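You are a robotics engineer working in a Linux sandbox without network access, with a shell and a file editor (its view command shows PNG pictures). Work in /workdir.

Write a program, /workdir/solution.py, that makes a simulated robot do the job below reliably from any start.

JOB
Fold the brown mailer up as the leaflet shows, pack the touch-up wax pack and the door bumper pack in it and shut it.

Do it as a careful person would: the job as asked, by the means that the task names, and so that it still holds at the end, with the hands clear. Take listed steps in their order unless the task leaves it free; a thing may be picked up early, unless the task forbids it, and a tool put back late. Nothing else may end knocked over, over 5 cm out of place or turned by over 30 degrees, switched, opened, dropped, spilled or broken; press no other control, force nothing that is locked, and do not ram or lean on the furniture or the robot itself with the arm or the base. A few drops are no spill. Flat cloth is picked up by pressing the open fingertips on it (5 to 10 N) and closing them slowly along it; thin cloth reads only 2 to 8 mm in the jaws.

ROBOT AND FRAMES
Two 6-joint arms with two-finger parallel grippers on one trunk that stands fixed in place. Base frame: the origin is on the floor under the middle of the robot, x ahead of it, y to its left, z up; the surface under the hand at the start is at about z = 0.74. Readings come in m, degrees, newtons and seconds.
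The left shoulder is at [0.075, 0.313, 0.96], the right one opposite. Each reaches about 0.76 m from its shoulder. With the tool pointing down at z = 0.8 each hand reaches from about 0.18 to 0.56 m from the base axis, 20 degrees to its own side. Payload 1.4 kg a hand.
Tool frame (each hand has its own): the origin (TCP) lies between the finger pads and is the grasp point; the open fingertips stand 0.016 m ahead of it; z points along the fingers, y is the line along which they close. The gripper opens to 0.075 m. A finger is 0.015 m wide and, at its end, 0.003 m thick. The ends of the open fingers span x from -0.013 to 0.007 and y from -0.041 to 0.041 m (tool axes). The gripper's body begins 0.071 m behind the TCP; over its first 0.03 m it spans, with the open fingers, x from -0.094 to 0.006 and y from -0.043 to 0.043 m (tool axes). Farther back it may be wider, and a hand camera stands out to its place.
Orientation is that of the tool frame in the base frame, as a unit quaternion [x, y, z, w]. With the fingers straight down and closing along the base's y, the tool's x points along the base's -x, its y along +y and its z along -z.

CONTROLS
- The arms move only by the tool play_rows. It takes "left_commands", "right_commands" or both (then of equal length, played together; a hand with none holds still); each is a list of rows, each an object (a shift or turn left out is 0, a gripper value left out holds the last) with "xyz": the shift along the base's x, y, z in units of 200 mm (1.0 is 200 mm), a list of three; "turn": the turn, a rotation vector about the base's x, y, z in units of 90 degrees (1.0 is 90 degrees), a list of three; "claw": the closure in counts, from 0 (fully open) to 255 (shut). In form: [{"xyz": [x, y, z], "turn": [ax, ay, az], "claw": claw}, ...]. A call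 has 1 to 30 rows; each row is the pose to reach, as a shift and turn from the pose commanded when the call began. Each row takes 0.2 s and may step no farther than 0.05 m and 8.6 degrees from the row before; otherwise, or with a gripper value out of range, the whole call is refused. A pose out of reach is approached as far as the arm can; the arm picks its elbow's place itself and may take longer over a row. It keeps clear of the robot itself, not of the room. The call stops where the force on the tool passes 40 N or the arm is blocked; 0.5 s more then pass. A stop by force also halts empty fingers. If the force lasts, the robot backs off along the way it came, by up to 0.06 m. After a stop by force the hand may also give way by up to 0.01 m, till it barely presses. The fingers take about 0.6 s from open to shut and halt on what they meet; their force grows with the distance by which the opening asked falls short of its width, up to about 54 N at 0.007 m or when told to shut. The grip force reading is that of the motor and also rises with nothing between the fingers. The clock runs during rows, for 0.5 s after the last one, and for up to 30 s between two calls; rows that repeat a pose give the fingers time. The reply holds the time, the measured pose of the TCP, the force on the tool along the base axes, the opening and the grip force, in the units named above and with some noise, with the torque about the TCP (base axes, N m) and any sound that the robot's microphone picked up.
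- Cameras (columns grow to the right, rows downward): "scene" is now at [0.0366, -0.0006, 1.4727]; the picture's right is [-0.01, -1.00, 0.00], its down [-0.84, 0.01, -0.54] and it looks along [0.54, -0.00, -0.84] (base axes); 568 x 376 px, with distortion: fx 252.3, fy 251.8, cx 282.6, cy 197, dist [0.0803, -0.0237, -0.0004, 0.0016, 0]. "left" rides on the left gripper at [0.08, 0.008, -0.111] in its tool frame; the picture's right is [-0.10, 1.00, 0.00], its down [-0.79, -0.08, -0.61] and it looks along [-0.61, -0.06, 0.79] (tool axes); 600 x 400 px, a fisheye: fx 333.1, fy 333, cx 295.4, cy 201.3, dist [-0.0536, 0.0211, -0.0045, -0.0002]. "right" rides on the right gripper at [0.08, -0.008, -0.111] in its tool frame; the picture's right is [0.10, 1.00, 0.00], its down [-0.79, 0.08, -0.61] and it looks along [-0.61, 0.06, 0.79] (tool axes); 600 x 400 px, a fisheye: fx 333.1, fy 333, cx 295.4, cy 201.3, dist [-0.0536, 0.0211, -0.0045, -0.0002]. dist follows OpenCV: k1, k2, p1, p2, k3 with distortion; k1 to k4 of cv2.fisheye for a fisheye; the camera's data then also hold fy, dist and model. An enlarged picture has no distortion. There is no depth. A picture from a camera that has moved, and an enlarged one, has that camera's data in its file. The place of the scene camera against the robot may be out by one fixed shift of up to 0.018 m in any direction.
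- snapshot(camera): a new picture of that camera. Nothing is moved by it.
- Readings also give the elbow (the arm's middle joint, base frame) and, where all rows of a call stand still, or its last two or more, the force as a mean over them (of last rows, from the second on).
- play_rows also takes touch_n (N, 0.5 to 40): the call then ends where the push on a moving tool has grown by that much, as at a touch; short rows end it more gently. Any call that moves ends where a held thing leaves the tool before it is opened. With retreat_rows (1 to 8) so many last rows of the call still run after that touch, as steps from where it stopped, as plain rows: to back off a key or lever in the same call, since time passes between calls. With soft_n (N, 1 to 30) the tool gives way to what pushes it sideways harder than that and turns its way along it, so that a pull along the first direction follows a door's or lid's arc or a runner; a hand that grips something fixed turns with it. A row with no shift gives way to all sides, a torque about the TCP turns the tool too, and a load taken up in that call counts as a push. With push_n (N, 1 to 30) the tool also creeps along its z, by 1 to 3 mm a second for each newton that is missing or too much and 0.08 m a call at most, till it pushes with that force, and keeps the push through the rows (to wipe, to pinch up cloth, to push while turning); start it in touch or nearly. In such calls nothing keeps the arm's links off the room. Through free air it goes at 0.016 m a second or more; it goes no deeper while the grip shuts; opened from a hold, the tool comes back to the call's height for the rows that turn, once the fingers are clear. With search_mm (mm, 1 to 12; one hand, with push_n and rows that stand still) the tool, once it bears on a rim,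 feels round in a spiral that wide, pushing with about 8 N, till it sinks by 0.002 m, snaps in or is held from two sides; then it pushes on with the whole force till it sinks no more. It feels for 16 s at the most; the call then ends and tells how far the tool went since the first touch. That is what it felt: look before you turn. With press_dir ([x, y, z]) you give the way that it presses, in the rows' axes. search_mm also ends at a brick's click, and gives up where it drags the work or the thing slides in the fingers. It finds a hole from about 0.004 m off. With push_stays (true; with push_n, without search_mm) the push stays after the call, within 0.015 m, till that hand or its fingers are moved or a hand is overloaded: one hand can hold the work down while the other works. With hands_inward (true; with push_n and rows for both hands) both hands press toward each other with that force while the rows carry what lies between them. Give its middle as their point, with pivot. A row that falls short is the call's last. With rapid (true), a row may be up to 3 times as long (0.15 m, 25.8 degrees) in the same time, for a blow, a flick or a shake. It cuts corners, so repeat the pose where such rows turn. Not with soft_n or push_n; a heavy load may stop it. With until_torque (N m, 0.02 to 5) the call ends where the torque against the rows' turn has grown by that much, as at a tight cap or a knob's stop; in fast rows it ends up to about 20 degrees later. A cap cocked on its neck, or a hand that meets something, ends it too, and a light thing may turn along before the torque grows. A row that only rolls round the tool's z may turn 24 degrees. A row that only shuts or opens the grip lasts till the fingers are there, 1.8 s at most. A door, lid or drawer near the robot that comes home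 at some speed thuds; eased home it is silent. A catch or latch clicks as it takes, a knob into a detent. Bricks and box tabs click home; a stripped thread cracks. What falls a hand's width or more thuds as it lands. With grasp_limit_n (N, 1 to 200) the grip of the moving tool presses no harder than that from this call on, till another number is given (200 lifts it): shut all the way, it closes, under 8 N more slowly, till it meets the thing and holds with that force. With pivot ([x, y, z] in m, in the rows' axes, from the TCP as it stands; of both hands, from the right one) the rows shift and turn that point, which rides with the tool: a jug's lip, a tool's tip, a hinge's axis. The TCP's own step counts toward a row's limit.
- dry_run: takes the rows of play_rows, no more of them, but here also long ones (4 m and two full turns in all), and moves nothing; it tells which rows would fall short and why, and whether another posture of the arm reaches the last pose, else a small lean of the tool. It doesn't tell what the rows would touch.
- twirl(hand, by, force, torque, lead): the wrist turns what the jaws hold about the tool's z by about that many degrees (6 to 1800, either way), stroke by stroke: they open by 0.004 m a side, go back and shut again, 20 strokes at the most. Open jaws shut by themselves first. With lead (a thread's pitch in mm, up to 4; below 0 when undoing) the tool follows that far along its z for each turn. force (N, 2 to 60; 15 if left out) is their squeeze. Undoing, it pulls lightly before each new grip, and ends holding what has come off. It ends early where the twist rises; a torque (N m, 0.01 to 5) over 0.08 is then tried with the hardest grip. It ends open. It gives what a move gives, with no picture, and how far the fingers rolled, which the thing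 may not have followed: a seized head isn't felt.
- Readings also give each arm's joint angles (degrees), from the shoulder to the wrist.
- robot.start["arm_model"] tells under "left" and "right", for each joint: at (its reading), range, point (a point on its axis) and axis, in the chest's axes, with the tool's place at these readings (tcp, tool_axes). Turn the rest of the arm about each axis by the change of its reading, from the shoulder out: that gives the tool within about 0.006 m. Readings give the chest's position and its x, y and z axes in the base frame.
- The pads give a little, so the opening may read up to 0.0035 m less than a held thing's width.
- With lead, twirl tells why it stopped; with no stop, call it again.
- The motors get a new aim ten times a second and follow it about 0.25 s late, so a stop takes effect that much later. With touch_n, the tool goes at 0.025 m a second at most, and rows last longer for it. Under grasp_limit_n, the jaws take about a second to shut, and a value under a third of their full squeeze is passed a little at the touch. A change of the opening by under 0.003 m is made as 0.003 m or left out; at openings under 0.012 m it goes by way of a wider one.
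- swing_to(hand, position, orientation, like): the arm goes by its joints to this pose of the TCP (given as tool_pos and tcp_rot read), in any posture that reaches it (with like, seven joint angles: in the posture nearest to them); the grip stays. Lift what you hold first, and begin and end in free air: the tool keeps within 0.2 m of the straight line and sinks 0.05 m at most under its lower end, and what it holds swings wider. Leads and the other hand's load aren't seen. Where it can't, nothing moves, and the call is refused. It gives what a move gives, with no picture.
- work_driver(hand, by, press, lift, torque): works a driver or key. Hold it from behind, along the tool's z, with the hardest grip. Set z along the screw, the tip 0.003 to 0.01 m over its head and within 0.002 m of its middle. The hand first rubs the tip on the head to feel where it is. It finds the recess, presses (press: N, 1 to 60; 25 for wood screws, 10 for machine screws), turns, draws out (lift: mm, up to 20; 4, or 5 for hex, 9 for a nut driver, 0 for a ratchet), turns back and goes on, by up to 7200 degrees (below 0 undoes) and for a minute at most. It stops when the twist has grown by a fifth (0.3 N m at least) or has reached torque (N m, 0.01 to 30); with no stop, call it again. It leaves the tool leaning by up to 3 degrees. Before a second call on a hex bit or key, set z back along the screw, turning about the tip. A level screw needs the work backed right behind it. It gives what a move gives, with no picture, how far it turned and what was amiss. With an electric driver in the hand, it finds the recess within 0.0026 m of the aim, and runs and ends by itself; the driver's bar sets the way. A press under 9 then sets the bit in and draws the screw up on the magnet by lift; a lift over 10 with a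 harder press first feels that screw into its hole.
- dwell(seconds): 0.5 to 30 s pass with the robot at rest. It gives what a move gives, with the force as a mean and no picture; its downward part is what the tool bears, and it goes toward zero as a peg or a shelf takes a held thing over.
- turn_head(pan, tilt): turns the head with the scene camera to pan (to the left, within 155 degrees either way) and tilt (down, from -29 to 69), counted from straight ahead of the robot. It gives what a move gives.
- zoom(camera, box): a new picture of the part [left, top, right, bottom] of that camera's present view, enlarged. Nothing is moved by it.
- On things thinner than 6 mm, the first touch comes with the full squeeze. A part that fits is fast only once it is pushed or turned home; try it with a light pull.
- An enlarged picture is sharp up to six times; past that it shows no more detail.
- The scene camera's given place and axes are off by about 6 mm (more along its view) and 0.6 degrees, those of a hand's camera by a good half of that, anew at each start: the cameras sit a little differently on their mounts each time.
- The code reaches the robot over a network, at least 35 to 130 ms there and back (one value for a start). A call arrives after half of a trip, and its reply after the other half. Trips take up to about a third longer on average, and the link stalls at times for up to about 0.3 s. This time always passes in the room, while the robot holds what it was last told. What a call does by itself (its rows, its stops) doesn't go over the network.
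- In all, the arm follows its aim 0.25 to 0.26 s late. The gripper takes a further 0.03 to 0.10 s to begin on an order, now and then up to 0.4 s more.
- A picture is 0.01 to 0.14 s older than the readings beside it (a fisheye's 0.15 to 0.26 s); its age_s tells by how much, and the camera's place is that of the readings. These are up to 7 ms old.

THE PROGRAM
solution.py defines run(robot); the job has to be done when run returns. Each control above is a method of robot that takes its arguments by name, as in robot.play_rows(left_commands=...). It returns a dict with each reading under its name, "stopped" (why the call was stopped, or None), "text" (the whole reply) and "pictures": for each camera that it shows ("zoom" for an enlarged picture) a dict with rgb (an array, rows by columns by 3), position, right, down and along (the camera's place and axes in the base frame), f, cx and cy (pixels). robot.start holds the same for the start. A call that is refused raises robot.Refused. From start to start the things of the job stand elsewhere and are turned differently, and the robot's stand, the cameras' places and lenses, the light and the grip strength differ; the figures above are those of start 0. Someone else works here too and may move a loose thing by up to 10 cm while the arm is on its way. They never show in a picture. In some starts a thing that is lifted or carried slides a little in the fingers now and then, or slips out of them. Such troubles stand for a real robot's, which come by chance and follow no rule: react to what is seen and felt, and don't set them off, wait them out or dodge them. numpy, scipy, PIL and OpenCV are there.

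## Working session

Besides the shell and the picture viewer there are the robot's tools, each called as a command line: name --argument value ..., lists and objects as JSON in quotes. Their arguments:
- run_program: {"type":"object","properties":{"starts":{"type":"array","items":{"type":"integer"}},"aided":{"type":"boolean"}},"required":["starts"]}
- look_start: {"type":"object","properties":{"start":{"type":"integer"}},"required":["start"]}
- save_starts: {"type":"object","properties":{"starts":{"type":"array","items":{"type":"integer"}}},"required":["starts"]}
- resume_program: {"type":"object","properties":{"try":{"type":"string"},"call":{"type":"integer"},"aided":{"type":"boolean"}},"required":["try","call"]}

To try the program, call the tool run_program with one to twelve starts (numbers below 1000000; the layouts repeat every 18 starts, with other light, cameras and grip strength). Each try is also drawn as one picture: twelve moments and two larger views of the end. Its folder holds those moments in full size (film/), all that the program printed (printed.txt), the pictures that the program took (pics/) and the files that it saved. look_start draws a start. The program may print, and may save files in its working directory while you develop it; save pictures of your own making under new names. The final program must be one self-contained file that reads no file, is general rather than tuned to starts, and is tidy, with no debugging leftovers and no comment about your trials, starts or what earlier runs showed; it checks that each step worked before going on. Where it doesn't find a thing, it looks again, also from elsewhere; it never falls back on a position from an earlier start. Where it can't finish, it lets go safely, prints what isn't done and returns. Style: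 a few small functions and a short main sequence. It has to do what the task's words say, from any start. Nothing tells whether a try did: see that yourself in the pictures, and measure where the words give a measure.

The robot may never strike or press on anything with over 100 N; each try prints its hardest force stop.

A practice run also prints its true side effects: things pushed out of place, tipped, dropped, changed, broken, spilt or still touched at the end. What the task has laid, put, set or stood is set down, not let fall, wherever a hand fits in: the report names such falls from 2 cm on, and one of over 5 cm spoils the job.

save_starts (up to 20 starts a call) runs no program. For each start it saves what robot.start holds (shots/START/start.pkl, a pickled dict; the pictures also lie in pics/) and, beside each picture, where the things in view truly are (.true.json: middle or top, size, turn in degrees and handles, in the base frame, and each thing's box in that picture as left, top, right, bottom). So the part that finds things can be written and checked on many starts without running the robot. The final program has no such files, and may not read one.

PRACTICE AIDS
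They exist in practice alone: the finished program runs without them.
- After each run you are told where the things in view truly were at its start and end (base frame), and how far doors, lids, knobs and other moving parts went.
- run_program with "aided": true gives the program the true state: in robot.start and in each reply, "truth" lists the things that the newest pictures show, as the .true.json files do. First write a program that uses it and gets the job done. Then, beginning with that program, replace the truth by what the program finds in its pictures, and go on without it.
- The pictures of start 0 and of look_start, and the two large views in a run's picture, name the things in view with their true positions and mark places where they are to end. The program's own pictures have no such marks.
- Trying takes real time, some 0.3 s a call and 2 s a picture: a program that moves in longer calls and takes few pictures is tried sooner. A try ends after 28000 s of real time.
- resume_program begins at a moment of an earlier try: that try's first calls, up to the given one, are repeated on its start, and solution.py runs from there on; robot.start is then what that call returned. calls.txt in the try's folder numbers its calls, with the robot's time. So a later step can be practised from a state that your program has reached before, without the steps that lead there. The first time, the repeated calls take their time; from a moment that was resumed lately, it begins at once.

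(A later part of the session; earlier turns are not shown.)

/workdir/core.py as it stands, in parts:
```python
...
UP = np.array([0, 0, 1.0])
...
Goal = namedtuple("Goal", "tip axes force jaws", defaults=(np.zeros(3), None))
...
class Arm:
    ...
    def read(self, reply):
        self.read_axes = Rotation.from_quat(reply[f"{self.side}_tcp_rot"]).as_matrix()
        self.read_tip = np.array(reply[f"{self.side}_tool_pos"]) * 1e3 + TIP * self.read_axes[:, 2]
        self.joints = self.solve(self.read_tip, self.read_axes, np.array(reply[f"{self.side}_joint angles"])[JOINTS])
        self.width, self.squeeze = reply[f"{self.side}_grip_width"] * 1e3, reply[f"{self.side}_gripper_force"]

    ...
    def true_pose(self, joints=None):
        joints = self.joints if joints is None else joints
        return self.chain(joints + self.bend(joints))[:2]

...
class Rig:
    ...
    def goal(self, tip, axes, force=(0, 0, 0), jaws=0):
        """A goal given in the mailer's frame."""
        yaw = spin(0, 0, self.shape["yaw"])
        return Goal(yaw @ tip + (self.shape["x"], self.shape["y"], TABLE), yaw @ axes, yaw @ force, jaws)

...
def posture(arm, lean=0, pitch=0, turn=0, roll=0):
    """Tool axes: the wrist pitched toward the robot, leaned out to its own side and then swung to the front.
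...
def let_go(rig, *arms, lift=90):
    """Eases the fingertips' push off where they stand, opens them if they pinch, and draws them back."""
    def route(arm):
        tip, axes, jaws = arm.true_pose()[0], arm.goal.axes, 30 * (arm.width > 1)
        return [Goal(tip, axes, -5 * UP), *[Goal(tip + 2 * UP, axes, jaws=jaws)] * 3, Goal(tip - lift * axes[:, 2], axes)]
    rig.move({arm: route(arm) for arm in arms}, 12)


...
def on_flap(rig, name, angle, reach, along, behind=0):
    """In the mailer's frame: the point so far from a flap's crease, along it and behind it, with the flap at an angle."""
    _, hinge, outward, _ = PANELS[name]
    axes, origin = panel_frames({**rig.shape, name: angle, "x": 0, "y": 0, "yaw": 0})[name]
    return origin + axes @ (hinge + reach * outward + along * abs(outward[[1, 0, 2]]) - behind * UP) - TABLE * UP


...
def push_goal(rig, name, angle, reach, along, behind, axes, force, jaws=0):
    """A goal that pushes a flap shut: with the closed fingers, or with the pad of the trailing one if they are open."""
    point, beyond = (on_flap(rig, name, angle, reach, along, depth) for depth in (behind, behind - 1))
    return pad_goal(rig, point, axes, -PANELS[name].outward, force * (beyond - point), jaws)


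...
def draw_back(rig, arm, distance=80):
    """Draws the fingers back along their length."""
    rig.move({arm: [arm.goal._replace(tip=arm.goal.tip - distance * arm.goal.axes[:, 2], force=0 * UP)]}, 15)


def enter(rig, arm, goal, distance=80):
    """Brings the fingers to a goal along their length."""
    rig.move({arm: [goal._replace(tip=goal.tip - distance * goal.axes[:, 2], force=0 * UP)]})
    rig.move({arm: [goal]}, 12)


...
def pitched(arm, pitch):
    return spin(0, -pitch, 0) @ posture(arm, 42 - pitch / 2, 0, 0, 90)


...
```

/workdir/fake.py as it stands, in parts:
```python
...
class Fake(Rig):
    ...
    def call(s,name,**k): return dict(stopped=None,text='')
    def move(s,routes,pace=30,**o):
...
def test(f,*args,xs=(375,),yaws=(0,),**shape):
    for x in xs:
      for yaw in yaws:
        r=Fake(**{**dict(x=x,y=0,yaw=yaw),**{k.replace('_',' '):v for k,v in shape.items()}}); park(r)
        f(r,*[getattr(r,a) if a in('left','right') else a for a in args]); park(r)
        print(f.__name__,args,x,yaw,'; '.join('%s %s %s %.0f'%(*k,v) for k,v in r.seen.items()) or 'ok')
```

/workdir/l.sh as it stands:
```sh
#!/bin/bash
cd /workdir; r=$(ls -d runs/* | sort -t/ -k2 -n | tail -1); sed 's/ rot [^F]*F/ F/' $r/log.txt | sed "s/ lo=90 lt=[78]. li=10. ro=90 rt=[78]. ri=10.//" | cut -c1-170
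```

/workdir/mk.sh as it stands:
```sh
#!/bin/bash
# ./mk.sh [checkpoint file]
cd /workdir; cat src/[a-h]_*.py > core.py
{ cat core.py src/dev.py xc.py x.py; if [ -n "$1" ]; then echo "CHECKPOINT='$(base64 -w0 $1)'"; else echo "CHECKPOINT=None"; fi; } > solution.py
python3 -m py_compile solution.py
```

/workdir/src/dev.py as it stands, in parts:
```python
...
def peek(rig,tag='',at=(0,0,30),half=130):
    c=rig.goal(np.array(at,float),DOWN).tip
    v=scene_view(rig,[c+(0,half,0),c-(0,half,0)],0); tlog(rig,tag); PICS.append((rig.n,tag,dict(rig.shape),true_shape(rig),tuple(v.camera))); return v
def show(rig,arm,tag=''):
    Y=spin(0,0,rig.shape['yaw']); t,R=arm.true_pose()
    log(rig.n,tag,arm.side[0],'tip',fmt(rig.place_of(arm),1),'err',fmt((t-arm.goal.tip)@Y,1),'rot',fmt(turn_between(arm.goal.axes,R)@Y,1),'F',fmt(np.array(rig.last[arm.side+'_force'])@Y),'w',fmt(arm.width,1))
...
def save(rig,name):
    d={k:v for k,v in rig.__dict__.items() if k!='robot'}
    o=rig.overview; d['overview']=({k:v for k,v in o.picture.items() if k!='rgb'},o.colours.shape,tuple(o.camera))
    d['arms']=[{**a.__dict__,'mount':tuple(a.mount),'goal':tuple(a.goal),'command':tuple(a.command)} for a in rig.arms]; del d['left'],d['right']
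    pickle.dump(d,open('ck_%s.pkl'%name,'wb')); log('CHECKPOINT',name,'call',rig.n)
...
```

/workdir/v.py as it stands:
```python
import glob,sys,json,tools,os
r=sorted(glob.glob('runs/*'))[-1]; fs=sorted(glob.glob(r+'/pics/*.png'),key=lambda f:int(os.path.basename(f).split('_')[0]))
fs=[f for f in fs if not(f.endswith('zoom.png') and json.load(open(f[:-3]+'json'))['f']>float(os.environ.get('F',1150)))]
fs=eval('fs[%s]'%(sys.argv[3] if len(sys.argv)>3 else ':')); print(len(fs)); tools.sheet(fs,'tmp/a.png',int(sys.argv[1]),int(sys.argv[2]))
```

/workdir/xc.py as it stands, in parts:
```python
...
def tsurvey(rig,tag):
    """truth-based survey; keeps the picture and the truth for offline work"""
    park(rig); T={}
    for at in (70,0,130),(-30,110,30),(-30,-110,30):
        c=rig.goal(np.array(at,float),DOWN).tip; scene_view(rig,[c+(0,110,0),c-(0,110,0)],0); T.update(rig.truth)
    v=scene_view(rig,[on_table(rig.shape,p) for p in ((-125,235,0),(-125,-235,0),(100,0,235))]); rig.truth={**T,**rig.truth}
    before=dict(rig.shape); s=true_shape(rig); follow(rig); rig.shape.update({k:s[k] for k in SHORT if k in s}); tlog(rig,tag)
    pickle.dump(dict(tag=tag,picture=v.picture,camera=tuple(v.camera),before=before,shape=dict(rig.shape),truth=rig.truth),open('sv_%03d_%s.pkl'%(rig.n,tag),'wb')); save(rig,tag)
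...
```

```bash
cd /workdir; cat src/c_arm.py src/e_steps.py
```

```text
# ---------------------------------------------------------------- arms

Goal = namedtuple("Goal", "tip axes force jaws", defaults=(np.zeros(3), None))
JOINTS = [0, 1, 3, 4, 5, 6]
TIP = 16.0
OPEN = 75.0
DOWN = spin(0, 180, 0)
STIFFNESS = np.radians([80, 80, 80, 10, 10, 10])
FRICTION = np.array([0.27, 0.65, 0.53, 0.42, 0.42, 0.38])
FLEX = np.array([0.12, 0.12, 0.15, 0.3, 0.5, 0.5])


class Arm:
    """An arm's joints: what they read, how far that is off, and what to command so that the fingertips arrive."""

    def __init__(self, side, start):
        model, chest = start["arm_model"][side], np.array(start["chest axes"]).T
        self.side, self.sign = side, SIDES[side]
        self.home, self.limits = np.array(model["at"])[JOINTS], np.array(model["range"])[JOINTS]
        self.pivots = (np.array(model["point"])[JOINTS] @ chest.T + start["chest position"]) * 1e3
        self.shafts = unit(np.array(model["axis"])[JOINTS] @ chest.T)
        self.axes = Rotation.from_matrix(chest @ np.array(model["tool_axes"]).T).as_matrix()
        self.tip = (chest @ model["tcp"] + start["chest position"]) * 1e3 + TIP * self.axes[:, 2]
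        self.offsets, self.friction, self.joints = np.zeros(6), FRICTION, self.home
        self.read(start)
        self.restart()

    def read(self, reply):
        self.read_axes = Rotation.from_quat(reply[f"{self.side}_tcp_rot"]).as_matrix()
        self.read_tip = np.array(reply[f"{self.side}_tool_pos"]) * 1e3 + TIP * self.read_axes[:, 2]
        self.joints = self.solve(self.read_tip, self.read_axes, np.array(reply[f"{self.side}_joint angles"])[JOINTS])
        self.width, self.squeeze = reply[f"{self.side}_grip_width"] * 1e3, reply[f"{self.side}_gripper_force"]

    def restart(self):
        """Takes the place where the arm stands as the one that it was sent to."""
        self.command, self.aim, self.drift = Goal(self.read_tip, self.read_axes), self.joints, np.zeros(6)
        self.goal = Goal(*self.true_pose())

    def chain(self, joints):
        """Fingertip, tool axes, and each joint's pivot and shaft."""
        turn, shift, pivots, shafts = np.eye(3), np.zeros(3), [], []
        for pivot, shaft, angle in zip(self.pivots, self.shafts, joints - self.home):
            pivots.append(turn @ pivot + shift)
            shafts.append(turn @ shaft)
            turn = turn @ spin(*shaft * angle)
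            shift = pivots[-1] - turn @ pivot
        return turn @ self.tip + shift, turn @ self.axes, np.array(pivots), np.array(shafts)

    def solve(self, tip, axes, joints):
        for _ in range(60):
            at, turned, pivots, shafts = self.chain(joints)
            miss = np.r_[tip - at, 4 * turn_between(turned, axes)]
            if np.linalg.norm(miss) < 0.02:
                break
            slopes = np.vstack([np.radians(np.cross(shafts, at - pivots)).T, 4 * shafts.T])
            step = np.linalg.solve(slopes.T @ slopes + 0.01 * np.eye(6), slopes.T @ miss)
            joints = joints + step * min(1, 15 / abs(step).max())
            joints[2] = max(joints[2], 28)
        return joints

    def reaches(self, tip, axes):
        """Whether the arm gets there with a bent elbow and no joint at its stop."""
        joints = self.solve(tip, axes, self.home)
        inside = (joints > self.limits[:, 0] + 8) & (joints < self.limits[:, 1] - 8)
        return inside.all() and joints[2] > 48 and np.linalg.norm(self.chain(joints)[0] - tip) < 1

    def torques(self, joints, force):
        """The joint torques (N m) that carry the arm's weight, and those that push the fingertip with a force."""
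        tip, axes, pivots, shafts = self.chain(joints)
        centres = [pivots[0], *(pivots[1:4] + pivots[2:5]) / 2, pivots[5], tip + axes @ (-30, 0, -116)]
        weights = np.array([0, 9.8, 9.8, 3.9, 3.9, 7.8])
        moments = [weights[k:] @ (centres[k:] - pivots[k]) for k in range(6)]
        return ((shafts * np.cross(moments, (0, 0, 1))).sum(1) / 1e3,
                (shafts * np.cross(tip - pivots, force)).sum(1) / 1e3)

    def bend(self, joints):
        """By how much the true joint angles exceed those that are read."""
        return self.offsets - FLEX * self.torques(joints, np.zeros(3))[0]

    def true_pose(self, joints=None):
        joints = self.joints if joints is None else joints
        return self.chain(joints + self.bend(joints))[:2]

    def lead(self, goal):
        """The pose to command for a goal: ahead of it by the joints' friction and by the give under the force."""
        bend = self.bend(self.aim)
        aim = self.solve(goal.tip, goal.axes, self.aim + bend) - bend
        self.drift = np.clip(self.drift + (aim - self.aim) / 0.1, -1, 1)
        self.aim, self.goal = aim, goal
        ahead = aim + self.drift * self.friction + self.torques(aim, goal.force)[1] / STIFFNESS
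        return Goal(*self.chain(ahead)[:2], jaws=goal.jaws)

    def rows(self, commands):
        """The rows of one call that leads through the commanded poses."""
        (tip, axes, *_), self.command = self.command, commands[-1]
        rows = []
        for command in commands:
            shift = command.tip - tip - TIP * (command.axes - axes)[:, 2]
            rows.append({"xyz": (shift / 200).tolist(), "turn": (turn_between(axes, command.axes) / 90).tolist()})
            if command.jaws is not None:
                rows[-1]["claw"] = int(round(255 * (1 - command.jaws / OPEN)))
        return rows


def between(start, end, count):
    """Evenly spaced goals after start, up to end."""
    turn = turn_between(start.axes, end.axes)
    opening = end.jaws if start.jaws is None else start.jaws
    return [Goal(start.tip + part * (end.tip - start.tip), spin(*part * turn) @ start.axes,
                 start.force + part * (end.force - start.force),
                 None if end.jaws is None else opening + part * (end.jaws - opening))
            for part in np.arange(1, count + 1) / count]


def in_step(routes, pace, swing):
    """Goals along the arms' routes, as many for each, at most pace (mm) and swing (degrees) apart."""
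    def rows_needed(start, end):
        way = np.linalg.norm(end.tip - start.tip) + 2 * np.linalg.norm(end.force - start.force)
        return int(np.ceil(max(1, way / pace, np.linalg.norm(turn_between(start.axes, end.axes)) / swing)))
    paths = {arm: [] for arm in routes}
    for leg in range(1, max(map(len, routes.values()))):
        ends = {arm: (route[min(leg, len(route)) - 1], route[min(leg, len(route) - 1)]) for arm, route in routes.items()}
        count = max(rows_needed(*pair) for pair in ends.values())
        for arm, pair in ends.items():
            paths[arm] += between(*pair, count)
    return paths


class Rig:
    """The robot, its two arms and what is known of the mailer."""

    def __init__(self, robot):
        self.robot = robot
        self.arms = self.left, self.right = Arm("left", robot.start), Arm("right", robot.start)
        self.shape, self.clicks = {}, 0

    def call(self, name, **arguments):
        reply = getattr(self.robot, name)(**arguments)
        self.clicks += reply["text"].count("click")
        for arm in self.arms:
            if f"{arm.side}_tool_pos" in reply:
                arm.read(reply)
        return reply

    def move(self, routes, pace=30, **options):
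        """Leads each arm through its goals; arms move together, goal by goal."""
        paths = in_step({arm: [arm.goal, *route] for arm, route in routes.items()}, pace, min(5.5, pace / 2))
        paths = {arm: [*map(arm.lead, path)] for arm, path in paths.items()}
        while any(paths.values()):
            paths = in_step({arm: [arm.command, *path] for arm, path in paths.items()}, 45, 8)
            reply = self.call("play_rows", **{f"{arm.side}_commands": arm.rows(path[:30]) for arm, path in paths.items()}, **options)
            stop = re.search(r"row (\d+).*left the tool", reply["stopped"] or "")
            if stop:
                for arm in routes:
                    arm.command = Goal(arm.read_tip, arm.read_axes)
            elif reply["stopped"] or "out of reach" in reply["text"]:
                for arm in routes:
                    arm.restart()
                raise Trouble(f"a move was cut short ({reply['stopped'] or 'out of reach'})")
            paths = {arm: path[int(stop[1]) - 1 if stop else 30:] for arm, path in paths.items()}

    def goal(self, tip, axes, force=(0, 0, 0), jaws=0):
        """A goal given in the mailer's frame."""
        yaw = spin(0, 0, self.shape["yaw"])
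        return Goal(yaw @ tip + (self.shape["x"], self.shape["y"], TABLE), yaw @ axes, yaw @ force, jaws)

    def other(self, arm):
        return self.right if arm is self.left else self.left

    def place_of(self, arm):
        """Where an arm's fingertips are in the mailer's frame."""
        tip = arm.true_pose()[0]
        return (tip - (self.shape["x"], self.shape["y"], TABLE)) @ spin(0, 0, self.shape["yaw"])


def posture(arm, lean=0, pitch=0, turn=0, roll=0):
    """Tool axes: the wrist pitched toward the robot, leaned out to its own side and then swung to the front.

    The gripper's bulky side faces away from the robot; a roll of 90 turns it toward the other arm.
    """
    return (spin(0, 0, arm.sign * turn) @ spin(-arm.sign * lean, 0, 0) @ spin(0, -pitch, 0) @ DOWN
            @ spin(0, 0, arm.sign * roll))


# ---------------------------------------------------------------- moving and holding the mailer

def on_table(shape, point):
    return spin(0, 0, shape["yaw"]) @ point + (shape["x"], shape["y"], TABLE)


def sliding_spots(rig, target):
    """A spot on the card for each hand: far apart, and in easy reach before and after the slide."""
    def strain(arm, spot):
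        places = [on_table(shape, spot) for shape in (rig.shape, target)]
        return max(max(0, 280 - x, np.hypot(x - 75, arm.sign * y - 305) - 500, -arm.sign * y) for x, y, _ in places)
    spots = [(0, 195), (0, 125), (30, 125)] + [(-88, 118), (88, 118), (185, 108)] * (rig.shape.get("back wall", 0) < 10)
    pairs = [(np.array([*a, CARD]), np.array([b[0], -b[1], CARD])) for a in spots for b in spots]
    best = max(pairs, key=lambda pair: np.linalg.norm(pair[0] - pair[1]) - 5 * sum(map(strain, rig.arms, pair)))
    return dict(zip(rig.arms, best))


def slide(rig, **target):
    """Presses a fingertip on either side of the mailer and slides it to the target x, y and yaw."""
    start, target = rig.shape, {**rig.shape, **target}
    stages = [{name: start[name] + part * (target[name] - start[name]) for name in ("x", "y", "yaw")}
              for part in np.linspace(0, 1, 7)]
    routes = {}
    for arm, spot in sliding_spots(rig, target).items():
        tips, axes = [on_table(stage, spot) for stage in stages], posture(arm, 15, 0, -10)
        pulls = 4 * unit(np.gradient(tips, axis=0)) + (0, 0, -8)
        routes[arm] = [Goal(tips[0] + (0, 0, rise), axes, jaws=0) for rise in (70, 10)]
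        routes[arm] += [Goal(tip, axes, pull) for tip, pull in zip(tips[:1] + tips, [np.array([0, 0, -8]), *pulls])]
    rig.move({arm: route[:1] for arm, route in routes.items()})
    rig.move({arm: route[1:] for arm, route in routes.items()}, 7)
    rig.shape = target
    let_go(rig, *rig.arms)
    park(rig)


def let_go(rig, *arms, lift=90):
    """Eases the fingertips' push off where they stand, opens them if they pinch, and draws them back."""
    def route(arm):
        tip, axes, jaws = arm.true_pose()[0], arm.goal.axes, 30 * (arm.width > 1)
        return [Goal(tip, axes, -5 * UP), *[Goal(tip + 2 * UP, axes, jaws=jaws)] * 3, Goal(tip - lift * axes[:, 2], axes)]
    rig.move({arm: route(arm) for arm in arms}, 12)


def hold(rig, arm, spot, axes, force=(0, 0, -20)):
    """Presses the card to the table with a fingertip."""
    rig.move({arm: [rig.goal((*spot, 110), axes)]})
    rig.move({arm: [rig.goal((*spot, 12), axes), *(rig.goal((*spot, CARD), axes, push) for push in (0 * UP, -8 * UP, force))]}, 10)


def on_flap(rig, name, angle, reach, along, behind=0):
    """In the mailer's frame: the point so far from a flap's crease, along it and behind it, with the flap at an angle."""
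    _, hinge, outward, _ = PANELS[name]
    axes, origin = panel_frames({**rig.shape, name: angle, "x": 0, "y": 0, "yaw": 0})[name]
    return origin + axes @ (hinge + reach * outward + along * abs(outward[[1, 0, 2]]) - behind * UP) - TABLE * UP


def pad_goal(rig, point, axes, toward, force=(0, 0, 0), jaws=40):
    """A goal that puts one finger's end at a point, with the other finger toward the given side of it."""
    return rig.goal(point + axes[:, 1] * np.sign(axes[:, 1] @ toward) * jaws / 2, axes, force, abs(jaws))


def pry(rig, arm, name, width, along, axes, force, rise):
    """Lifts a flat flap's edge by the friction of a finger's pad till it stays ajar, then gets the pad under it."""
    inward, edge = -PANELS[name].outward, on_flap(rig, name, 0, width, along, CARD / 2)

    def pad(point, push=(0, 0, 0)):
        return pad_goal(rig, point, axes, inward, push)

    def missed():
        return (arm.true_pose()[0] - arm.goal.tip) @ spin(0, 0, rig.shape["yaw"])

    def landing(push):
        return [pad(edge - 9 * inward + 10 * UP), pad(edge - 9 * inward, -2.5 * UP), pad(edge, push * inward - 2.5 * UP)]

    def lifted(angle):
        radial, rising = cos(angle) * inward - sin(angle) * UP, sin(angle) * inward + cos(angle) * UP
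        return pad(edge + width * (inward - radial) + give * radial, force * (radial + min(0.5, angle / 30) * rising))
    rig.move({arm: [pad(edge - 12 * inward + 70 * UP)]})
    rig.move({arm: [pad(edge - 12 * inward + 12 * UP), pad(edge - 12 * inward - 4 * UP, -4 * UP)]}, 6)
    edge[2] += missed()[2] - 4
    log('pry', name, 'table', edge[2], missed())
    rig.move({arm: landing(force)}, 6)
    start, give = rig.place_of(arm), missed() @ inward
    log('  miss', missed())
    for arc in (3, 10, 20), (28,), (36,), (44,), (52,):
        rig.move({arm: [*map(lifted, arc)]}, 4)
        log('  ', arc[-1], rig.place_of(arm) - start)
        if rig.place_of(arm)[2] - start[2] > rise:
            break
    rig.call("dwell", seconds=4); show(rig, arm, 'pry')
    rig.move({arm: [pad(edge - 10 * inward + 20 * UP), *landing(2)]}, 6)
    show(rig, arm, 'bite')


def push_goal(rig, name, angle, reach, along, behind, axes, force, jaws=0):
    """A goal that pushes a flap shut: with the closed fingers, or with the pad of the trailing one if they are open."""
    point, beyond = (on_flap(rig, name, angle, reach, along, depth) for depth in (behind, behind - 1))
    return pad_goal(rig, point, axes, -PANELS[name].outward, force * (beyond - point), jaws)


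def rim_goal(rig, name, angle, width, along, axes, force, overlap=16):
    """A goal that pushes a flap shut with the pad of one open finger, which reaches so far past the flap's edge."""
    edge, face, beyond = (on_flap(rig, name, angle, width - back, along, depth) for back, depth in ((0, 1.5), (overlap, 1.5), (0, 0.5)))
    point = edge + overlap * axes[:, 2] if axes[:, 2] @ (beyond - edge) < 0 else face
    point[2] = max(point[2], 4)
    return pad_goal(rig, point, axes, -PANELS[name].outward, force * (beyond - edge), 26)


def push_along(rig, arm, route, force, most):
    """Follows goals whose forces are of unit size, pushing as hard as it takes; the holding hand braces against it."""
    holder, held = rig.other(arm), rig.other(arm).goal
    for goal in route:
        for _ in range(3):
            brace = held._replace(force=held.force - 0.6 * force * goal.force * (1, 1, 0))
            rig.move({arm: [goal._replace(force=force * goal.force)], holder: [brace]}, 8)
            lag, spare = (goal.tip - arm.true_pose()[0]) @ goal.force, most - force
            force = np.clip(force + lag / 4 + most / 20, 0, most)
            show(rig, arm, 'f%.1f' % force)
            if lag < 5 or spare < 0.5:
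                break
    return held


def overbend(rig, arm, route, force, most):
    """Follows a route that folds a flap well past square, waits for the crease to take a set, and eases back."""
    held = push_along(rig, arm, route, force, most)
    rig.call("dwell", seconds=8); peek(rig, 'bent', (0, 0, 50), 220)
    back = [goal._replace(force=0 * UP) for goal in route[-2:len(route) // 3:-1]]
    rig.move({arm: back, rig.other(arm): [held]}, 10)


def draw_back(rig, arm, distance=80):
    """Draws the fingers back along their length."""
    rig.move({arm: [arm.goal._replace(tip=arm.goal.tip - distance * arm.goal.axes[:, 2], force=0 * UP)]}, 15)


def enter(rig, arm, goal, distance=80):
    """Brings the fingers to a goal along their length."""
    rig.move({arm: [goal._replace(tip=goal.tip - distance * goal.axes[:, 2], force=0 * UP)]})
    rig.move({arm: [goal]}, 12)


def hold_floor(rig, arm):
    hold(rig, arm, (-20, arm.sign * 33), posture(arm, 14, 8), -18 * UP)


def wall_grip(rig, arm, height, press=0, jaws=0):
    """A goal with the fingers on either side of a side wall."""
    return rig.goal((0, arm.sign * 90, height), posture(arm, 0, 33), press * np.array([0.2, 0, -1]), jaws)


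def hold_wall(rig, arm):
    enter(rig, arm, wall_grip(rig, arm, 30, jaws=35))
    rig.move({arm: [wall_grip(rig, arm, 30, press) for press in (0, 0, 0, 0, 0, 16)]}, 8, grasp_limit_n=40)


def hold_side_flap(rig, arm, u):
    hold(rig, arm, (u, arm.sign * 138), posture(arm, 39, -4), -18 * UP)
```

```bash
cd /workdir
cat > x.py <<'E'
def experiment(rig):
    left,right=rig.arms
    tip,axes=right.true_pose(); side=axes[:,1]*np.sign(axes[0,1]); rear=tip+side*right.width/2
    def g(j,back=0,f=0): return Goal(rear-side*j/2-back*axes[:,2],axes,f*axes[:,2],j)
    rig.move({right:[g(47,0,2),g(30,-4,2),g(8,-4,2),g(8,-4,2)],left:[left.goal._replace(force=0*UP)]},5); show(rig,right,'flat'); peek(rig,'',(0,0,90),190)
    rig.call('dwell',seconds=10); peek(rig,'',(0,0,90),190)
    rig.move({right:[g(72),g(72,80)]},8); show(rig,right,'out')
    draw_back(rig,left)
    tsurvey(rig,'flat')
    for L in (20,45,55,62,70,80,88,92):
        if L==20: enter(rig,right,rig.goal(on_flap(rig,'lid',L,80,0,12),posture(right,20,-10)),60)
        rig.move({right:[push_goal(rig,'lid',L,80,0,4,posture(right,20,-10),2 if L<90 else 6)]},8); show(rig,right,str(L)); peek(rig,'',(0,0,60),150)
    rig.call('dwell',seconds=8); save(rig,'down')
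    draw_back(rig,right); tsurvey(rig,'up')
E
./mk.sh runs/071_start11/ck_in.pkl; cat t_q.py; cat fake.py
```

```text
from fake import *
import core
core.go=lambda rig,arm,tag,*g,pace=6,**k:(rig.move({arm:list(g)},pace)); core.save=lambda *a:0
box=dict(front_wall=89,back_wall=89,xs=(375,390),yaws=(11,15))
test(shut_lid,tuck_flap=46,**box)
"""runs the steps on a kinematic stand-in and reports joint, stand and lead margins"""
import core, pickle, traceback, sys
from core import *
for n in 'show','log','peek','hpeek': setattr(core,n,lambda *a,**k:None)
ck=pickle.load(open('runs/034_start11/ck_cal.pkl','rb'))
class Fake(Rig):
    def __init__(s,**shape):
        s.arms=[]
        for st in ck['arms']:
            A=Arm.__new__(Arm); A.__dict__.update(st); A.goal=Goal(*st['goal']); A.command=Goal(*st['command']); A.offsets=np.zeros(6); s.arms.append(A)
        s.arms=s.left,s.right=tuple(s.arms); s.shape=shape; s.seen={}
    def call(s,name,**k): return dict(stopped=None,text='')
    def move(s,routes,pace=30,**o):
        paths=in_step({a:[a.goal,*r] for a,r in routes.items()},pace,min(5.5,pace/2))
        where='/'.join('%s:%d'%(f.name,f.lineno) for f in traceback.extract_stack()[:-1] if 'core' in f.filename)
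        for a,p in paths.items():
            for g in p:
                c=a.lead(g); q=a.aim+a.torques(a.aim,g.force)[1]/STIFFNESS; a.joints=a.aim; a.width=g.jaws or 0
                m=np.minimum(q-a.limits[:,0],a.limits[:,1]-q); m[2]=a.aim[2]-35; cam=c.tip+c.axes@(95,0,-131)
                bad={'j%d'%(m.argmin()+1):m.min()-6,'miss':1-np.linalg.norm(a.true_pose()[0]-g.tip),'lead':125-np.linalg.norm(c.tip-g.tip)}
                if 770<cam[2]<880: bad['stand']=cam[0]-175
                for k,v in bad.items():
                    if v<0: key=(where,a.side[0],k); s.seen[key]=min(s.seen.get(key,0),v)
        return dict(stopped=None,text='')
def test(f,*args,xs=(375,),yaws=(0,),**shape):
    for x in xs:
      for yaw in yaws:
        r=Fake(**{**dict(x=x,y=0,yaw=yaw),**{k.replace('_',' '):v for k,v in shape.items()}}); park(r)
        f(r,*[getattr(r,a) if a in('left','right') else a for a in args]); park(r)
        print(f.__name__,args,x,yaw,'; '.join('%s %s %s %.0f'%(*k,v) for k,v in r.seen.items()) or 'ok')
```

resume_program --try "071_start11" --call 529 --aided true

```text
start 11: the program ran to its end; ended at 1009 s after 12 calls; force stops 0; side effects: none; picture: runs/072_start11/film.png
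truly, at the start (base frame, m): brown mailer middle [0.404, -0.057, 0.741], turned -54.0 degrees; touch-up wax pack middle [0.473, 0.249, 0.749], turned 162.0 degrees; brown mailer inside top [0.407, -0.055, 0.743], turned -54.0 degrees; door bumper pack middle [0.513, -0.408, 0.749], turned 157.0 degrees; black bar pull middle [0.531, 0.65, 0.825], turned -95.0 degrees; cabinet hinge carton middle [0.37, 0.73, 0.832], turned 180.0 degrees; brown mailer right front ear middle [0.402, -0.201, 0.741], turned to -0.0 degrees (shut 90.0, open 0.0); brown mailer left lid wing middle [0.482, 0.131, 0.741], turned to 0.0 degrees (shut 90.0, open 0.0); brown mailer left inner wall middle [0.289, 0.099, 0.741], turned to 0.0 degrees (shut 90.0, open 0.0)
truly, at the end (base frame, m): brown mailer middle [0.373, 0.009, 0.741], turned -77.0 degrees; touch-up wax pack middle [0.374, 0.015, 0.752], turned 100.0 degrees; brown mailer inside top [0.377, 0.01, 0.743], turned -77.0 degrees; door bumper pack middle [0.38, 0.003, 0.77], turned -77.0 degrees; brown mailer tuck flap middle [0.36, 0.006, 0.886], turned to 103.6 degrees (shut 90.0, open 0.0); brown mailer right lid wing middle [0.402, -0.07, 0.844], turned to 87.9 degrees (shut 90.0, open 0.0); brown mailer lid middle [0.404, 0.016, 0.854], turned to 24.2 degrees (shut 90.0, open 0.0); brown mailer right wall top middle [0.393, -0.079, 0.805], turned to 76.5 degrees (shut 90.0, open 0.0); brown mailer right inner wall middle [0.392, -0.076, 0.775], turned to 102.7 degrees (shut 90.0, open 0.0); brown mailer right outer wall middle [0.394, -0.082, 0.773], turned to 89.7 degrees (shut 90.0, open 0.0); brown mailer left lid wing middle [0.366, 0.091, 0.844], turned to 91.1 degrees (shut 90.0, open 0.0); brown mailer back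 wall middle [0.428, 0.021, 0.773], turned to 91.2 degrees (shut 90.0, open 0.0); brown mailer front wall middle [0.318, -0.004, 0.773], turned to 89.4 degrees (shut 90.0, open 0.0); brown mailer left wall top middle [0.354, 0.097, 0.805], turned to 79.7 degrees (shut 90.0, open 0.0); brown mailer left inner wall middle [0.354, 0.093, 0.775], turned to 99.5 degrees (shut 90.0, open 0.0); brown mailer left outer wall middle [0.353, 0.1, 0.773], turned to 89.6 degrees (shut 90.0, open 0.0)
truly, parts that move: brown mailer right front ear turns from 90 (shut) to 0 (open) degrees: -0 at the start, -0 to 89.5 on the way, 89.5 at the end; brown mailer left lid wing turns from 90 (shut) to 0 (open) degrees: 0 at the start, 0 to 91.1 on the way, 91.1 at the end; brown mailer left inner wall turns from 90 (shut) to 0 (open) degrees: 0 at the start, 0 to 99.5 on the way, 99.5 at the end; brown mailer left wall top turns from 90 (shut) to 0 (open) degrees: 79.7 at the start, 79.7 to 79.7 on the way, 79.7 at the end; brown mailer left outer wall turns from 90 (shut) to 0 (open) degrees: 89.6 at the start, 89.6 to 89.7 on the way, 89.6 at the end; brown mailer right wall top turns from 90 (shut) to 0 (open) degrees: 76.5 at the start, 76.5 to 76.5 on the way, 76.5 at the end; brown mailer right lid wing turns from 90 (shut) to 0 (open) degrees: 87.9 at the start, 87.9 to 88.1 on the way, 87.9 at the end; brown mailer right outer wall turns from 90 (shut) to 0 (open) degrees: 89.7 at the start, 89.7 to 89.7 on the way, 89.7 at the end
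```

```bash
cd /workdir; ./l.sh; F=1500 python3 v.py 5 272
```

```text
530 flat r tip 6.3 -3.2 106.6 err -1.6 0.3 -4.1 F 3 2 -2 w 10.3
531  TRUE 396 22 14 tilt 1 z 743.0 F=89 B=91 L=42 lw=91 rw=88 T=172
533  TRUE 396 22 14 tilt 1 z 743.0 F=89 B=91 L=42 lw=91 rw=88 T=172
534 out r tip -71.0 -33.4 142.0 err 0.2 -1.1 -0.4 F 5 3 -1 w 72.0
540 flat TRUE 373 9 13  F=89 lfe=90 rfe=90 lw=91 rw=88 T=104
CHECKPOINT flat call 540
541 play_rows None ['right hand out of reach, approached as far as the arm can: row 14 (row 14: joint 4 at its end (1 is at the shoulder); short by 0.017 m and 2.0 degree
n run
    try: experiment(rig)
         ~~~~~~~~~~^^^^^
  File "solution.py", line 1288, in experiment
    if L==20: enter(rig,right,rig.goal(on_flap(rig,'lid',L,80,0,12),posture(right,20,-10)),60)
              ~~~~~^^^^^^^^^^^^^^^^^^^^^^^^^^^^^^^^^^^^^^^^^^^^^^^^^^^^^^^^^^^^^^^^^^^^^^^^^^^
  File "solution.py", line 801, in enter
    rig.move({arm: [goal._replace(tip=goal.tip - distance * goal.axes[:, 2], force=0 * UP)]})
    ~~~~~~~~^^^^^^^^^^^^^^^^^^^^^^^^^^^^^^^^^^^^^^^^^^^^^^^^^^^^^^^^^^^^^^^^^^^^^^^^^^^^^^^^^
  File "solution.py", line 464, in move
    raise Trouble(f"a move was cut short ({reply['stopped'] or 'out of reach'})")
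<run_path>.Trouble: a move was cut short (out of reach)

4
```

View /workdir/tmp/a.png

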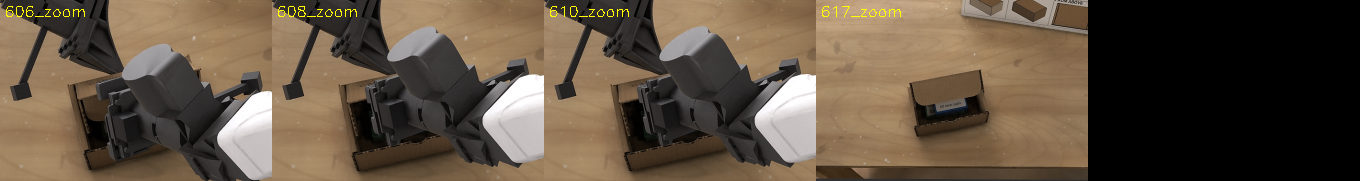

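```bash
cd /workdir; cat > x.py <<'E'
def experiment(rig):
    left,right=rig.arms
    for L in (25,45,55,62,70,80,88,92):
        ax=pitched(right,8)
        if L==25: enter(rig,right,rig.goal(on_flap(rig,'lid',L,80,0,16),ax),60)
        rig.move({right:[push_goal(rig,'lid',L,80,0,4,ax,1.5 if L<90 else 6)]},8); show(rig,right,str(L)); peek(rig,'',(0,0,60),150)
    rig.call('dwell',seconds=8); save(rig,'down')
    draw_back(rig,right); tsurvey(rig,'up')
E
./mk.sh runs/072_start11/ck_flat.pkl
```

```text
(no output)
```

resume_program --try "072_start11" --call 540 --aided true

```text
start 11: the program ran to its end; ended at 1037 s after 25 calls; force stops 0; side effects: none; picture: runs/073_start11/film.png
truly, at the start (base frame, m): brown mailer middle [0.404, -0.057, 0.741], turned -54.0 degrees; touch-up wax pack middle [0.473, 0.249, 0.749], turned 162.0 degrees; brown mailer inside top [0.407, -0.055, 0.743], turned -54.0 degrees; door bumper pack middle [0.513, -0.408, 0.749], turned 157.0 degrees; black bar pull middle [0.531, 0.65, 0.825], turned -95.0 degrees; cabinet hinge carton middle [0.37, 0.73, 0.832], turned 180.0 degrees; brown mailer right front ear middle [0.402, -0.201, 0.741], turned to -0.0 degrees (shut 90.0, open 0.0); brown mailer left lid wing middle [0.482, 0.131, 0.741], turned to 0.0 degrees (shut 90.0, open 0.0); brown mailer left inner wall middle [0.289, 0.099, 0.741], turned to 0.0 degrees (shut 90.0, open 0.0)
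truly, at the end (base frame, m): brown mailer middle [0.326, -0.029, 0.741], turned -85.0 degrees; touch-up wax pack middle [0.331, -0.021, 0.752], turned 92.0 degrees; brown mailer inside top [0.33, -0.028, 0.743], turned -85.0 degrees; door bumper pack middle [0.335, -0.033, 0.77], turned -85.0 degrees; brown mailer right lid wing middle [0.337, -0.111, 0.836], turned to 88.0 degrees (shut 90.0, open 0.0); brown mailer right wall top middle [0.333, -0.119, 0.805], turned to 76.5 degrees (shut 90.0, open 0.0); cabinet hinge carton middle [0.37, 0.73, 0.832], turned 180.0 degrees; brown mailer right outer wall middle [0.334, -0.122, 0.773], turned to 89.7 degrees (shut 90.0, open 0.0); brown mailer right inner wall middle [0.333, -0.115, 0.775], turned to 102.7 degrees (shut 90.0, open 0.0); black bar pull middle [0.531, 0.65, 0.825], turned -95.0 degrees; brown mailer tuck flap middle [0.299, -0.031, 0.872], turned to 103.2 degrees (shut 90.0, open 0.0); brown mailer left lid wing middle [0.323, 0.053, 0.836], turned to 91.0 degrees (shut 90.0, open 0.0); brown mailer lid middle [0.349, -0.027, 0.849], turned to 34.6 degrees (shut 90.0, open 0.0); brown mailer left wall top middle [0.319, 0.061, 0.805], turned to 79.7 degrees (shut 90.0, open 0.0); brown mailer left outer wall middle [0.318, 0.064, 0.773], turned to 89.7 degrees (shut 90.0, open 0.0); brown mailer left inner wall middle [0.319, 0.057, 0.775], turned to 99.5 degrees (shut 90.0, open 0.0)
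truly, parts that move: brown mailer right front ear turns from 90 (shut) to 0 (open) degrees: -0 at the start, -0 to 89.5 on the way, 89.5 at the end; brown mailer left lid wing turns from 90 (shut) to 0 (open) degrees: 0 at the start, 0 to 91.1 on the way, 91 at the end; brown mailer left inner wall turns from 90 (shut) to 0 (open) degrees: 0 at the start, 0 to 99.5 on the way, 99.5 at the end; brown mailer tuck flap turns from 90 (shut) to 0 (open) degrees: 129.3 at the start, 103.2 to 172 on the way, 103.2 at the end; brown mailer back wall turns from 90 (shut) to 0 (open) degrees: 91.2 at the start, 91.2 to 91.2 on the way, 91.2 at the end; brown mailer lid turns from 90 (shut) to 0 (open) degrees: 41.5 at the start, 24.2 to 59 on the way, 34.6 at the end; brown mailer right lid wing turns from 90 (shut) to 0 (open) degrees: 88 at the start, 87.9 to 88.4 on the way, 88 at the end; brown mailer front wall turns from 90 (shut) to 0 (open) degrees: 89.4 at the start, 89.4 to 89.4 on the way, 89.4 at the end
```

```bash
cd /workdir; ./l.sh; F=1900 python3 v.py 5 272
```

```text
543 25 r tip 19.8 -2.3 131.9 err -6.6 -2.3 -6.4 F -1 -1 -0 w 0.0
544  TRUE 371 8 12  F=89 B=91 rfe=90 lt=80 li=100 ro=90 rt=76 ri=103 L=29 lw=91 rw=88 T=104
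545 45 r tip 3.4 -1.9 122.9 err 0.6 -1.9 -0.6 F 7 2 2 w 0.0
546  TRUE 367 7 12  F=89 B=91 rfe=90 lt=80 li=100 ro=90 rt=76 ri=103 L=41 lw=91 rw=88 T=104
547 55 r tip -3.1 -1.5 115.9 err 3.5 -1.5 2.6 F 6 1 1 w 0.0
548  TRUE 367 7 12  F=89 B=91 rfe=90 lt=80 li=100 ro=90 rt=76 ri=103 L=48 lw=91 rw=88 T=104
549 62 r tip -9.8 -1.7 107.1 err 2.4 -1.7 1.9 F 5 -0 2 w 0.0
550  TRUE 367 7 12  F=89 B=91 rfe=90 lt=80 li=100 ro=90 rt=76 ri=103 L=57 lw=91 rw=88 T=103
551 70 r tip -6.9 1.5 102.0 err 10.4 1.5 6.8 F 3 0 5 w 0.0
552  TRUE 367 7 12  F=89 B=91 rfe=90 lt=80 li=100 ro=90 rt=76 ri=103 L=59 lw=91 rw=88 T=103
553 80 r tip -2.1 4.6 98.4 err 19.3 4.6 16.5 F 2 -0 6 w 0.0
554  TRUE 367 7 12  F=89 B=91 rfe=90 lt=80 li=100 ro=90 rt=76 ri=103 L=59 lw=91 rw=88 T=103
555 88 r tip 3.7 7.8 94.4 err 26.9 7.8 23.5 F 2 -2 8 w 0.0
556  TRUE 367 7 12  F=89 B=91 L=59 lw=91 rw=88 T=103
557 92 r tip 3.3 7.9 91.1 err 26.7 7.9 25.8 F -1 -4 14 w 0.0
558  TRUE 367 7 12  F=89 B=91 L=59 lw=91 rw=88 T=103
CHECKPOINT down call 559
565 up TRUE 326 -29 5  F=89 rfe=90 lo=90 lt=80 ro=90 rt=76 ri=103 L=35 lw=91 rw=88 T=103
CHECKPOINT up call 565
11
```

View /workdir/tmp/a.png

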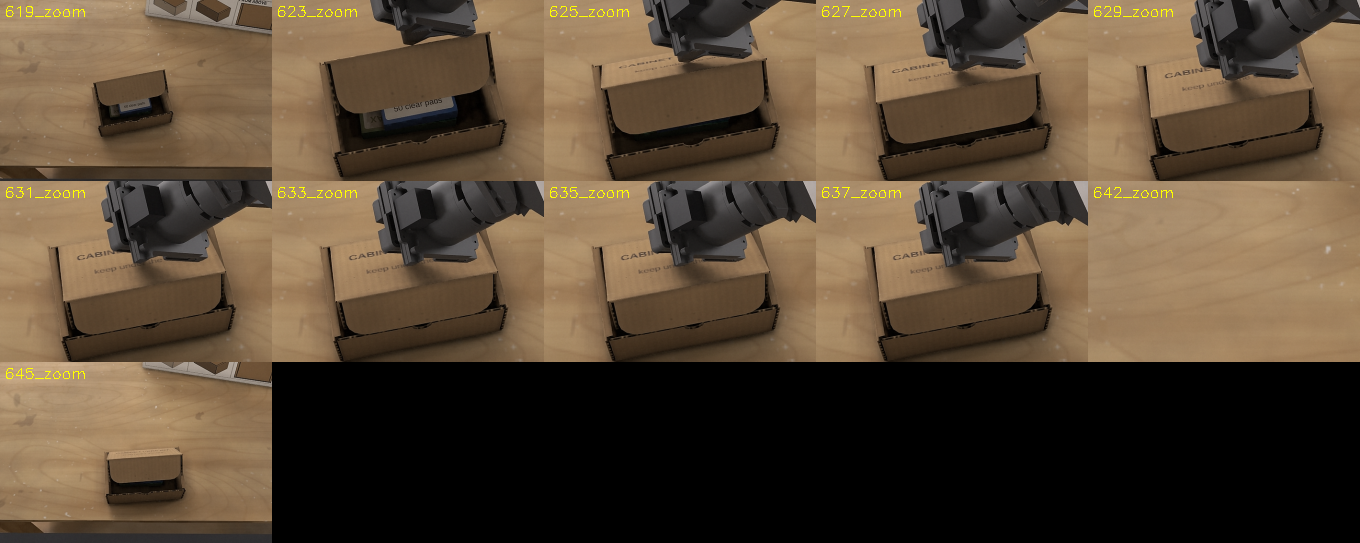

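```bash
cd /workdir; cat > x.py <<'E'
def experiment(rig):
    left,right=rig.arms
    ax=pitched(right,8); al=posture(left,40,20)
    def lid(L,f): return push_goal(rig,'lid',L,80,-15,4,ax,f)
    def tuck(L,T,f):
        rig.shape['lid']=L; return push_goal(rig,'tuck flap',T,30,35,4,al,f)
    enter(rig,right,rig.goal(on_flap(rig,'lid',25,80,-15,22),ax),60)
    rig.move({right:[lid(30,0),lid(45,1.5),lid(56,2)]},8); show(rig,right); peek(rig,'',(0,0,60),150)
    enter(rig,left,tuck(54,85,0),60)
    rig.move({left:[tuck(55,112,1)]},5); show(rig,left); peek(rig,'',(0,0,60),150)
    rig.move({left:[tuck(62,110,1)],right:[lid(66,2.5)]},5); show(rig,left); show(rig,right); peek(rig,'',(0,0,60),150)
    draw_back(rig,left); save(rig,'in')
    for L in (70,80,88,92):
        rig.move({right:[lid(L,2.5 if L<90 else 6)]},8); show(rig,right,str(L)); peek(rig,'',(0,0,60),150)
    rig.call('dwell',seconds=8); save(rig,'down')
    let_go(rig,right); tsurvey(rig,'up')
E
./mk.sh runs/072_start11/ck_flat.pkl; cat > t_q.py <<'E'
from fake import *
import core
for n in 'save','tsurvey','tlog': setattr(core,n,lambda *a,**k:None)
core.go=lambda rig,arm,tag,*g,pace=6,**k:(rig.move({arm:list(g)},pace))
exec(open('x.py').read(),core.__dict__)
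import sys
test(core.experiment,tuck_flap=46,front_wall=89,back_wall=89,xs=eval(sys.argv[1]),yaws=eval(sys.argv[2]))
E
python3 t_q.py 360, 11,
```

```text
experiment () 360 11 ok
```

resume_program --try "072_start11" --call 540 --aided true

```text
start 11: the program ran to its end; ended at 1046 s after 26 calls; force stops 0; side effects: none; picture: runs/074_start11/film.png
truly, at the start (base frame, m): brown mailer middle [0.404, -0.057, 0.741], turned -54.0 degrees; touch-up wax pack middle [0.473, 0.249, 0.749], turned 162.0 degrees; brown mailer inside top [0.407, -0.055, 0.743], turned -54.0 degrees; door bumper pack middle [0.513, -0.408, 0.749], turned 157.0 degrees; black bar pull middle [0.531, 0.65, 0.825], turned -95.0 degrees; cabinet hinge carton middle [0.37, 0.73, 0.832], turned 180.0 degrees; brown mailer right front ear middle [0.402, -0.201, 0.741], turned to -0.0 degrees (shut 90.0, open 0.0); brown mailer left lid wing middle [0.482, 0.131, 0.741], turned to 0.0 degrees (shut 90.0, open 0.0); brown mailer left inner wall middle [0.289, 0.099, 0.741], turned to 0.0 degrees (shut 90.0, open 0.0)
truly, at the end (base frame, m): brown mailer middle [0.365, -0.002, 0.741], turned -89.0 degrees; touch-up wax pack middle [0.37, 0.005, 0.752], turned 89.0 degrees; brown mailer inside top [0.369, -0.002, 0.743], turned -89.0 degrees; door bumper pack middle [0.373, -0.008, 0.77], turned -88.0 degrees; cabinet hinge carton middle [0.37, 0.73, 0.832], turned 180.0 degrees; brown mailer right lid wing middle [0.37, -0.085, 0.836], turned to 88.0 degrees (shut 90.0, open 0.0); brown mailer right wall top middle [0.366, -0.092, 0.805], turned to 76.5 degrees (shut 90.0, open 0.0); black bar pull middle [0.531, 0.65, 0.825], turned -95.0 degrees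; brown mailer right outer wall middle [0.366, -0.096, 0.773], turned to 89.7 degrees (shut 90.0, open 0.0); brown mailer right inner wall middle [0.366, -0.089, 0.775], turned to 102.7 degrees (shut 90.0, open 0.0); brown mailer left lid wing middle [0.367, 0.079, 0.836], turned to 91.0 degrees (shut 90.0, open 0.0); brown mailer left wall top middle [0.363, 0.088, 0.805], turned to 79.8 degrees (shut 90.0, open 0.0); brown mailer left outer wall middle [0.363, 0.091, 0.773], turned to 89.6 degrees (shut 90.0, open 0.0); brown mailer left inner wall middle [0.363, 0.084, 0.775], turned to 99.5 degrees (shut 90.0, open 0.0); brown mailer tuck flap middle [0.337, -0.003, 0.872], turned to 102.5 degrees (shut 90.0, open 0.0); brown mailer lid middle [0.388, -0.002, 0.849], turned to 34.8 degrees (shut 90.0, open 0.0)
truly, parts that move: brown mailer right front ear turns from 90 (shut) to 0 (open) degrees: -0 at the start, -0 to 89.5 on the way, 89.5 at the end; brown mailer left lid wing turns from 90 (shut) to 0 (open) degrees: 0 at the start, 0 to 91.1 on the way, 91 at the end; brown mailer left inner wall turns from 90 (shut) to 0 (open) degrees: 0 at the start, 0 to 99.5 on the way, 99.5 at the end; brown mailer right lid wing turns from 90 (shut) to 0 (open) degrees: 87.9 at the start, 87.9 to 88.4 on the way, 88 at the end; brown mailer left wall top turns from 90 (shut) to 0 (open) degrees: 79.7 at the start, 79.7 to 79.8 on the way, 79.8 at the end; brown mailer right wall top turns from 90 (shut) to 0 (open) degrees: 76.5 at the start, 76.5 to 76.5 on the way, 76.5 at the end; brown mailer left outer wall turns from 90 (shut) to 0 (open) degrees: 89.6 at the start, 89.6 to 89.7 on the way, 89.6 at the end; brown mailer right outer wall turns from 90 (shut) to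 0 (open) degrees: 89.7 at the start, 89.7 to 89.7 on the way, 89.7 at the end
```

```bash
cd /workdir; ./l.sh; F=1900 python3 v.py 5 272
```

```text
543  r tip -6.3 -15.5 113.8 err 1.2 -0.5 1.7 F 5 0 2 w 0.0
544  TRUE 370 8 12  F=89 B=91 rfe=90 lt=80 li=100 ro=90 rt=76 ri=103 L=52 lw=91 rw=88 T=104
547  l tip -45.4 34.1 100.0 err -1.8 -0.9 1.6 F -4 2 3 w 0.0
548  TRUE 377 5 5  F=90 B=91 L=55 lw=91 rw=88 T=103
549  l tip -46.1 32.6 92.6 err 1.9 -2.4 6.3 F -1 2 6 w 0.0
549  r tip -5.6 -13.9 106.2 err 9.2 1.1 6.0 F 6 1 4 w 0.0
550  TRUE 379 5 3  F=89 B=91 L=60 lw=91 rw=88 T=102
CHECKPOINT in call 551
552 70 r tip -3.5 -12.6 103.8 err 13.7 2.4 8.6 F 4 -1 6 w 0.0
553  TRUE 379 5 3  F=89 B=91 rfe=90 lt=80 li=100 ro=90 rt=76 ri=103 L=60 lw=91 rw=88 T=102
554 80 r tip 1.2 -10.3 101.0 err 22.7 4.7 19.1 F 2 -2 8 w 0.0
555  TRUE 379 5 3  F=89 B=91 rfe=90 lt=80 li=100 ro=90 rt=76 ri=103 L=59 lw=91 rw=88 T=102
556 88 r tip 6.9 -7.5 97.0 err 30.2 7.5 26.1 F 1 -2 10 w 0.0
557  TRUE 379 5 3  F=89 B=91 rfe=90 lt=80 li=100 ro=90 rt=76 ri=103 L=59 lw=91 rw=88 T=102
558 92 r tip 7.7 -7.2 94.4 err 31.2 7.8 29.1 F -0 -4 16 w 0.0
559  TRUE 379 5 3  F=89 B=91 rfe=90 lt=80 li=100 ro=90 rt=76 ri=103 L=59 lw=91 rw=88 T=102
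CHECKPOINT down call 560
566 up TRUE 365 -2 1  F=89 lfe=90 rfe=90 L=35 lw=91 rw=88 T=102
CHECKPOINT up call 566
10
```

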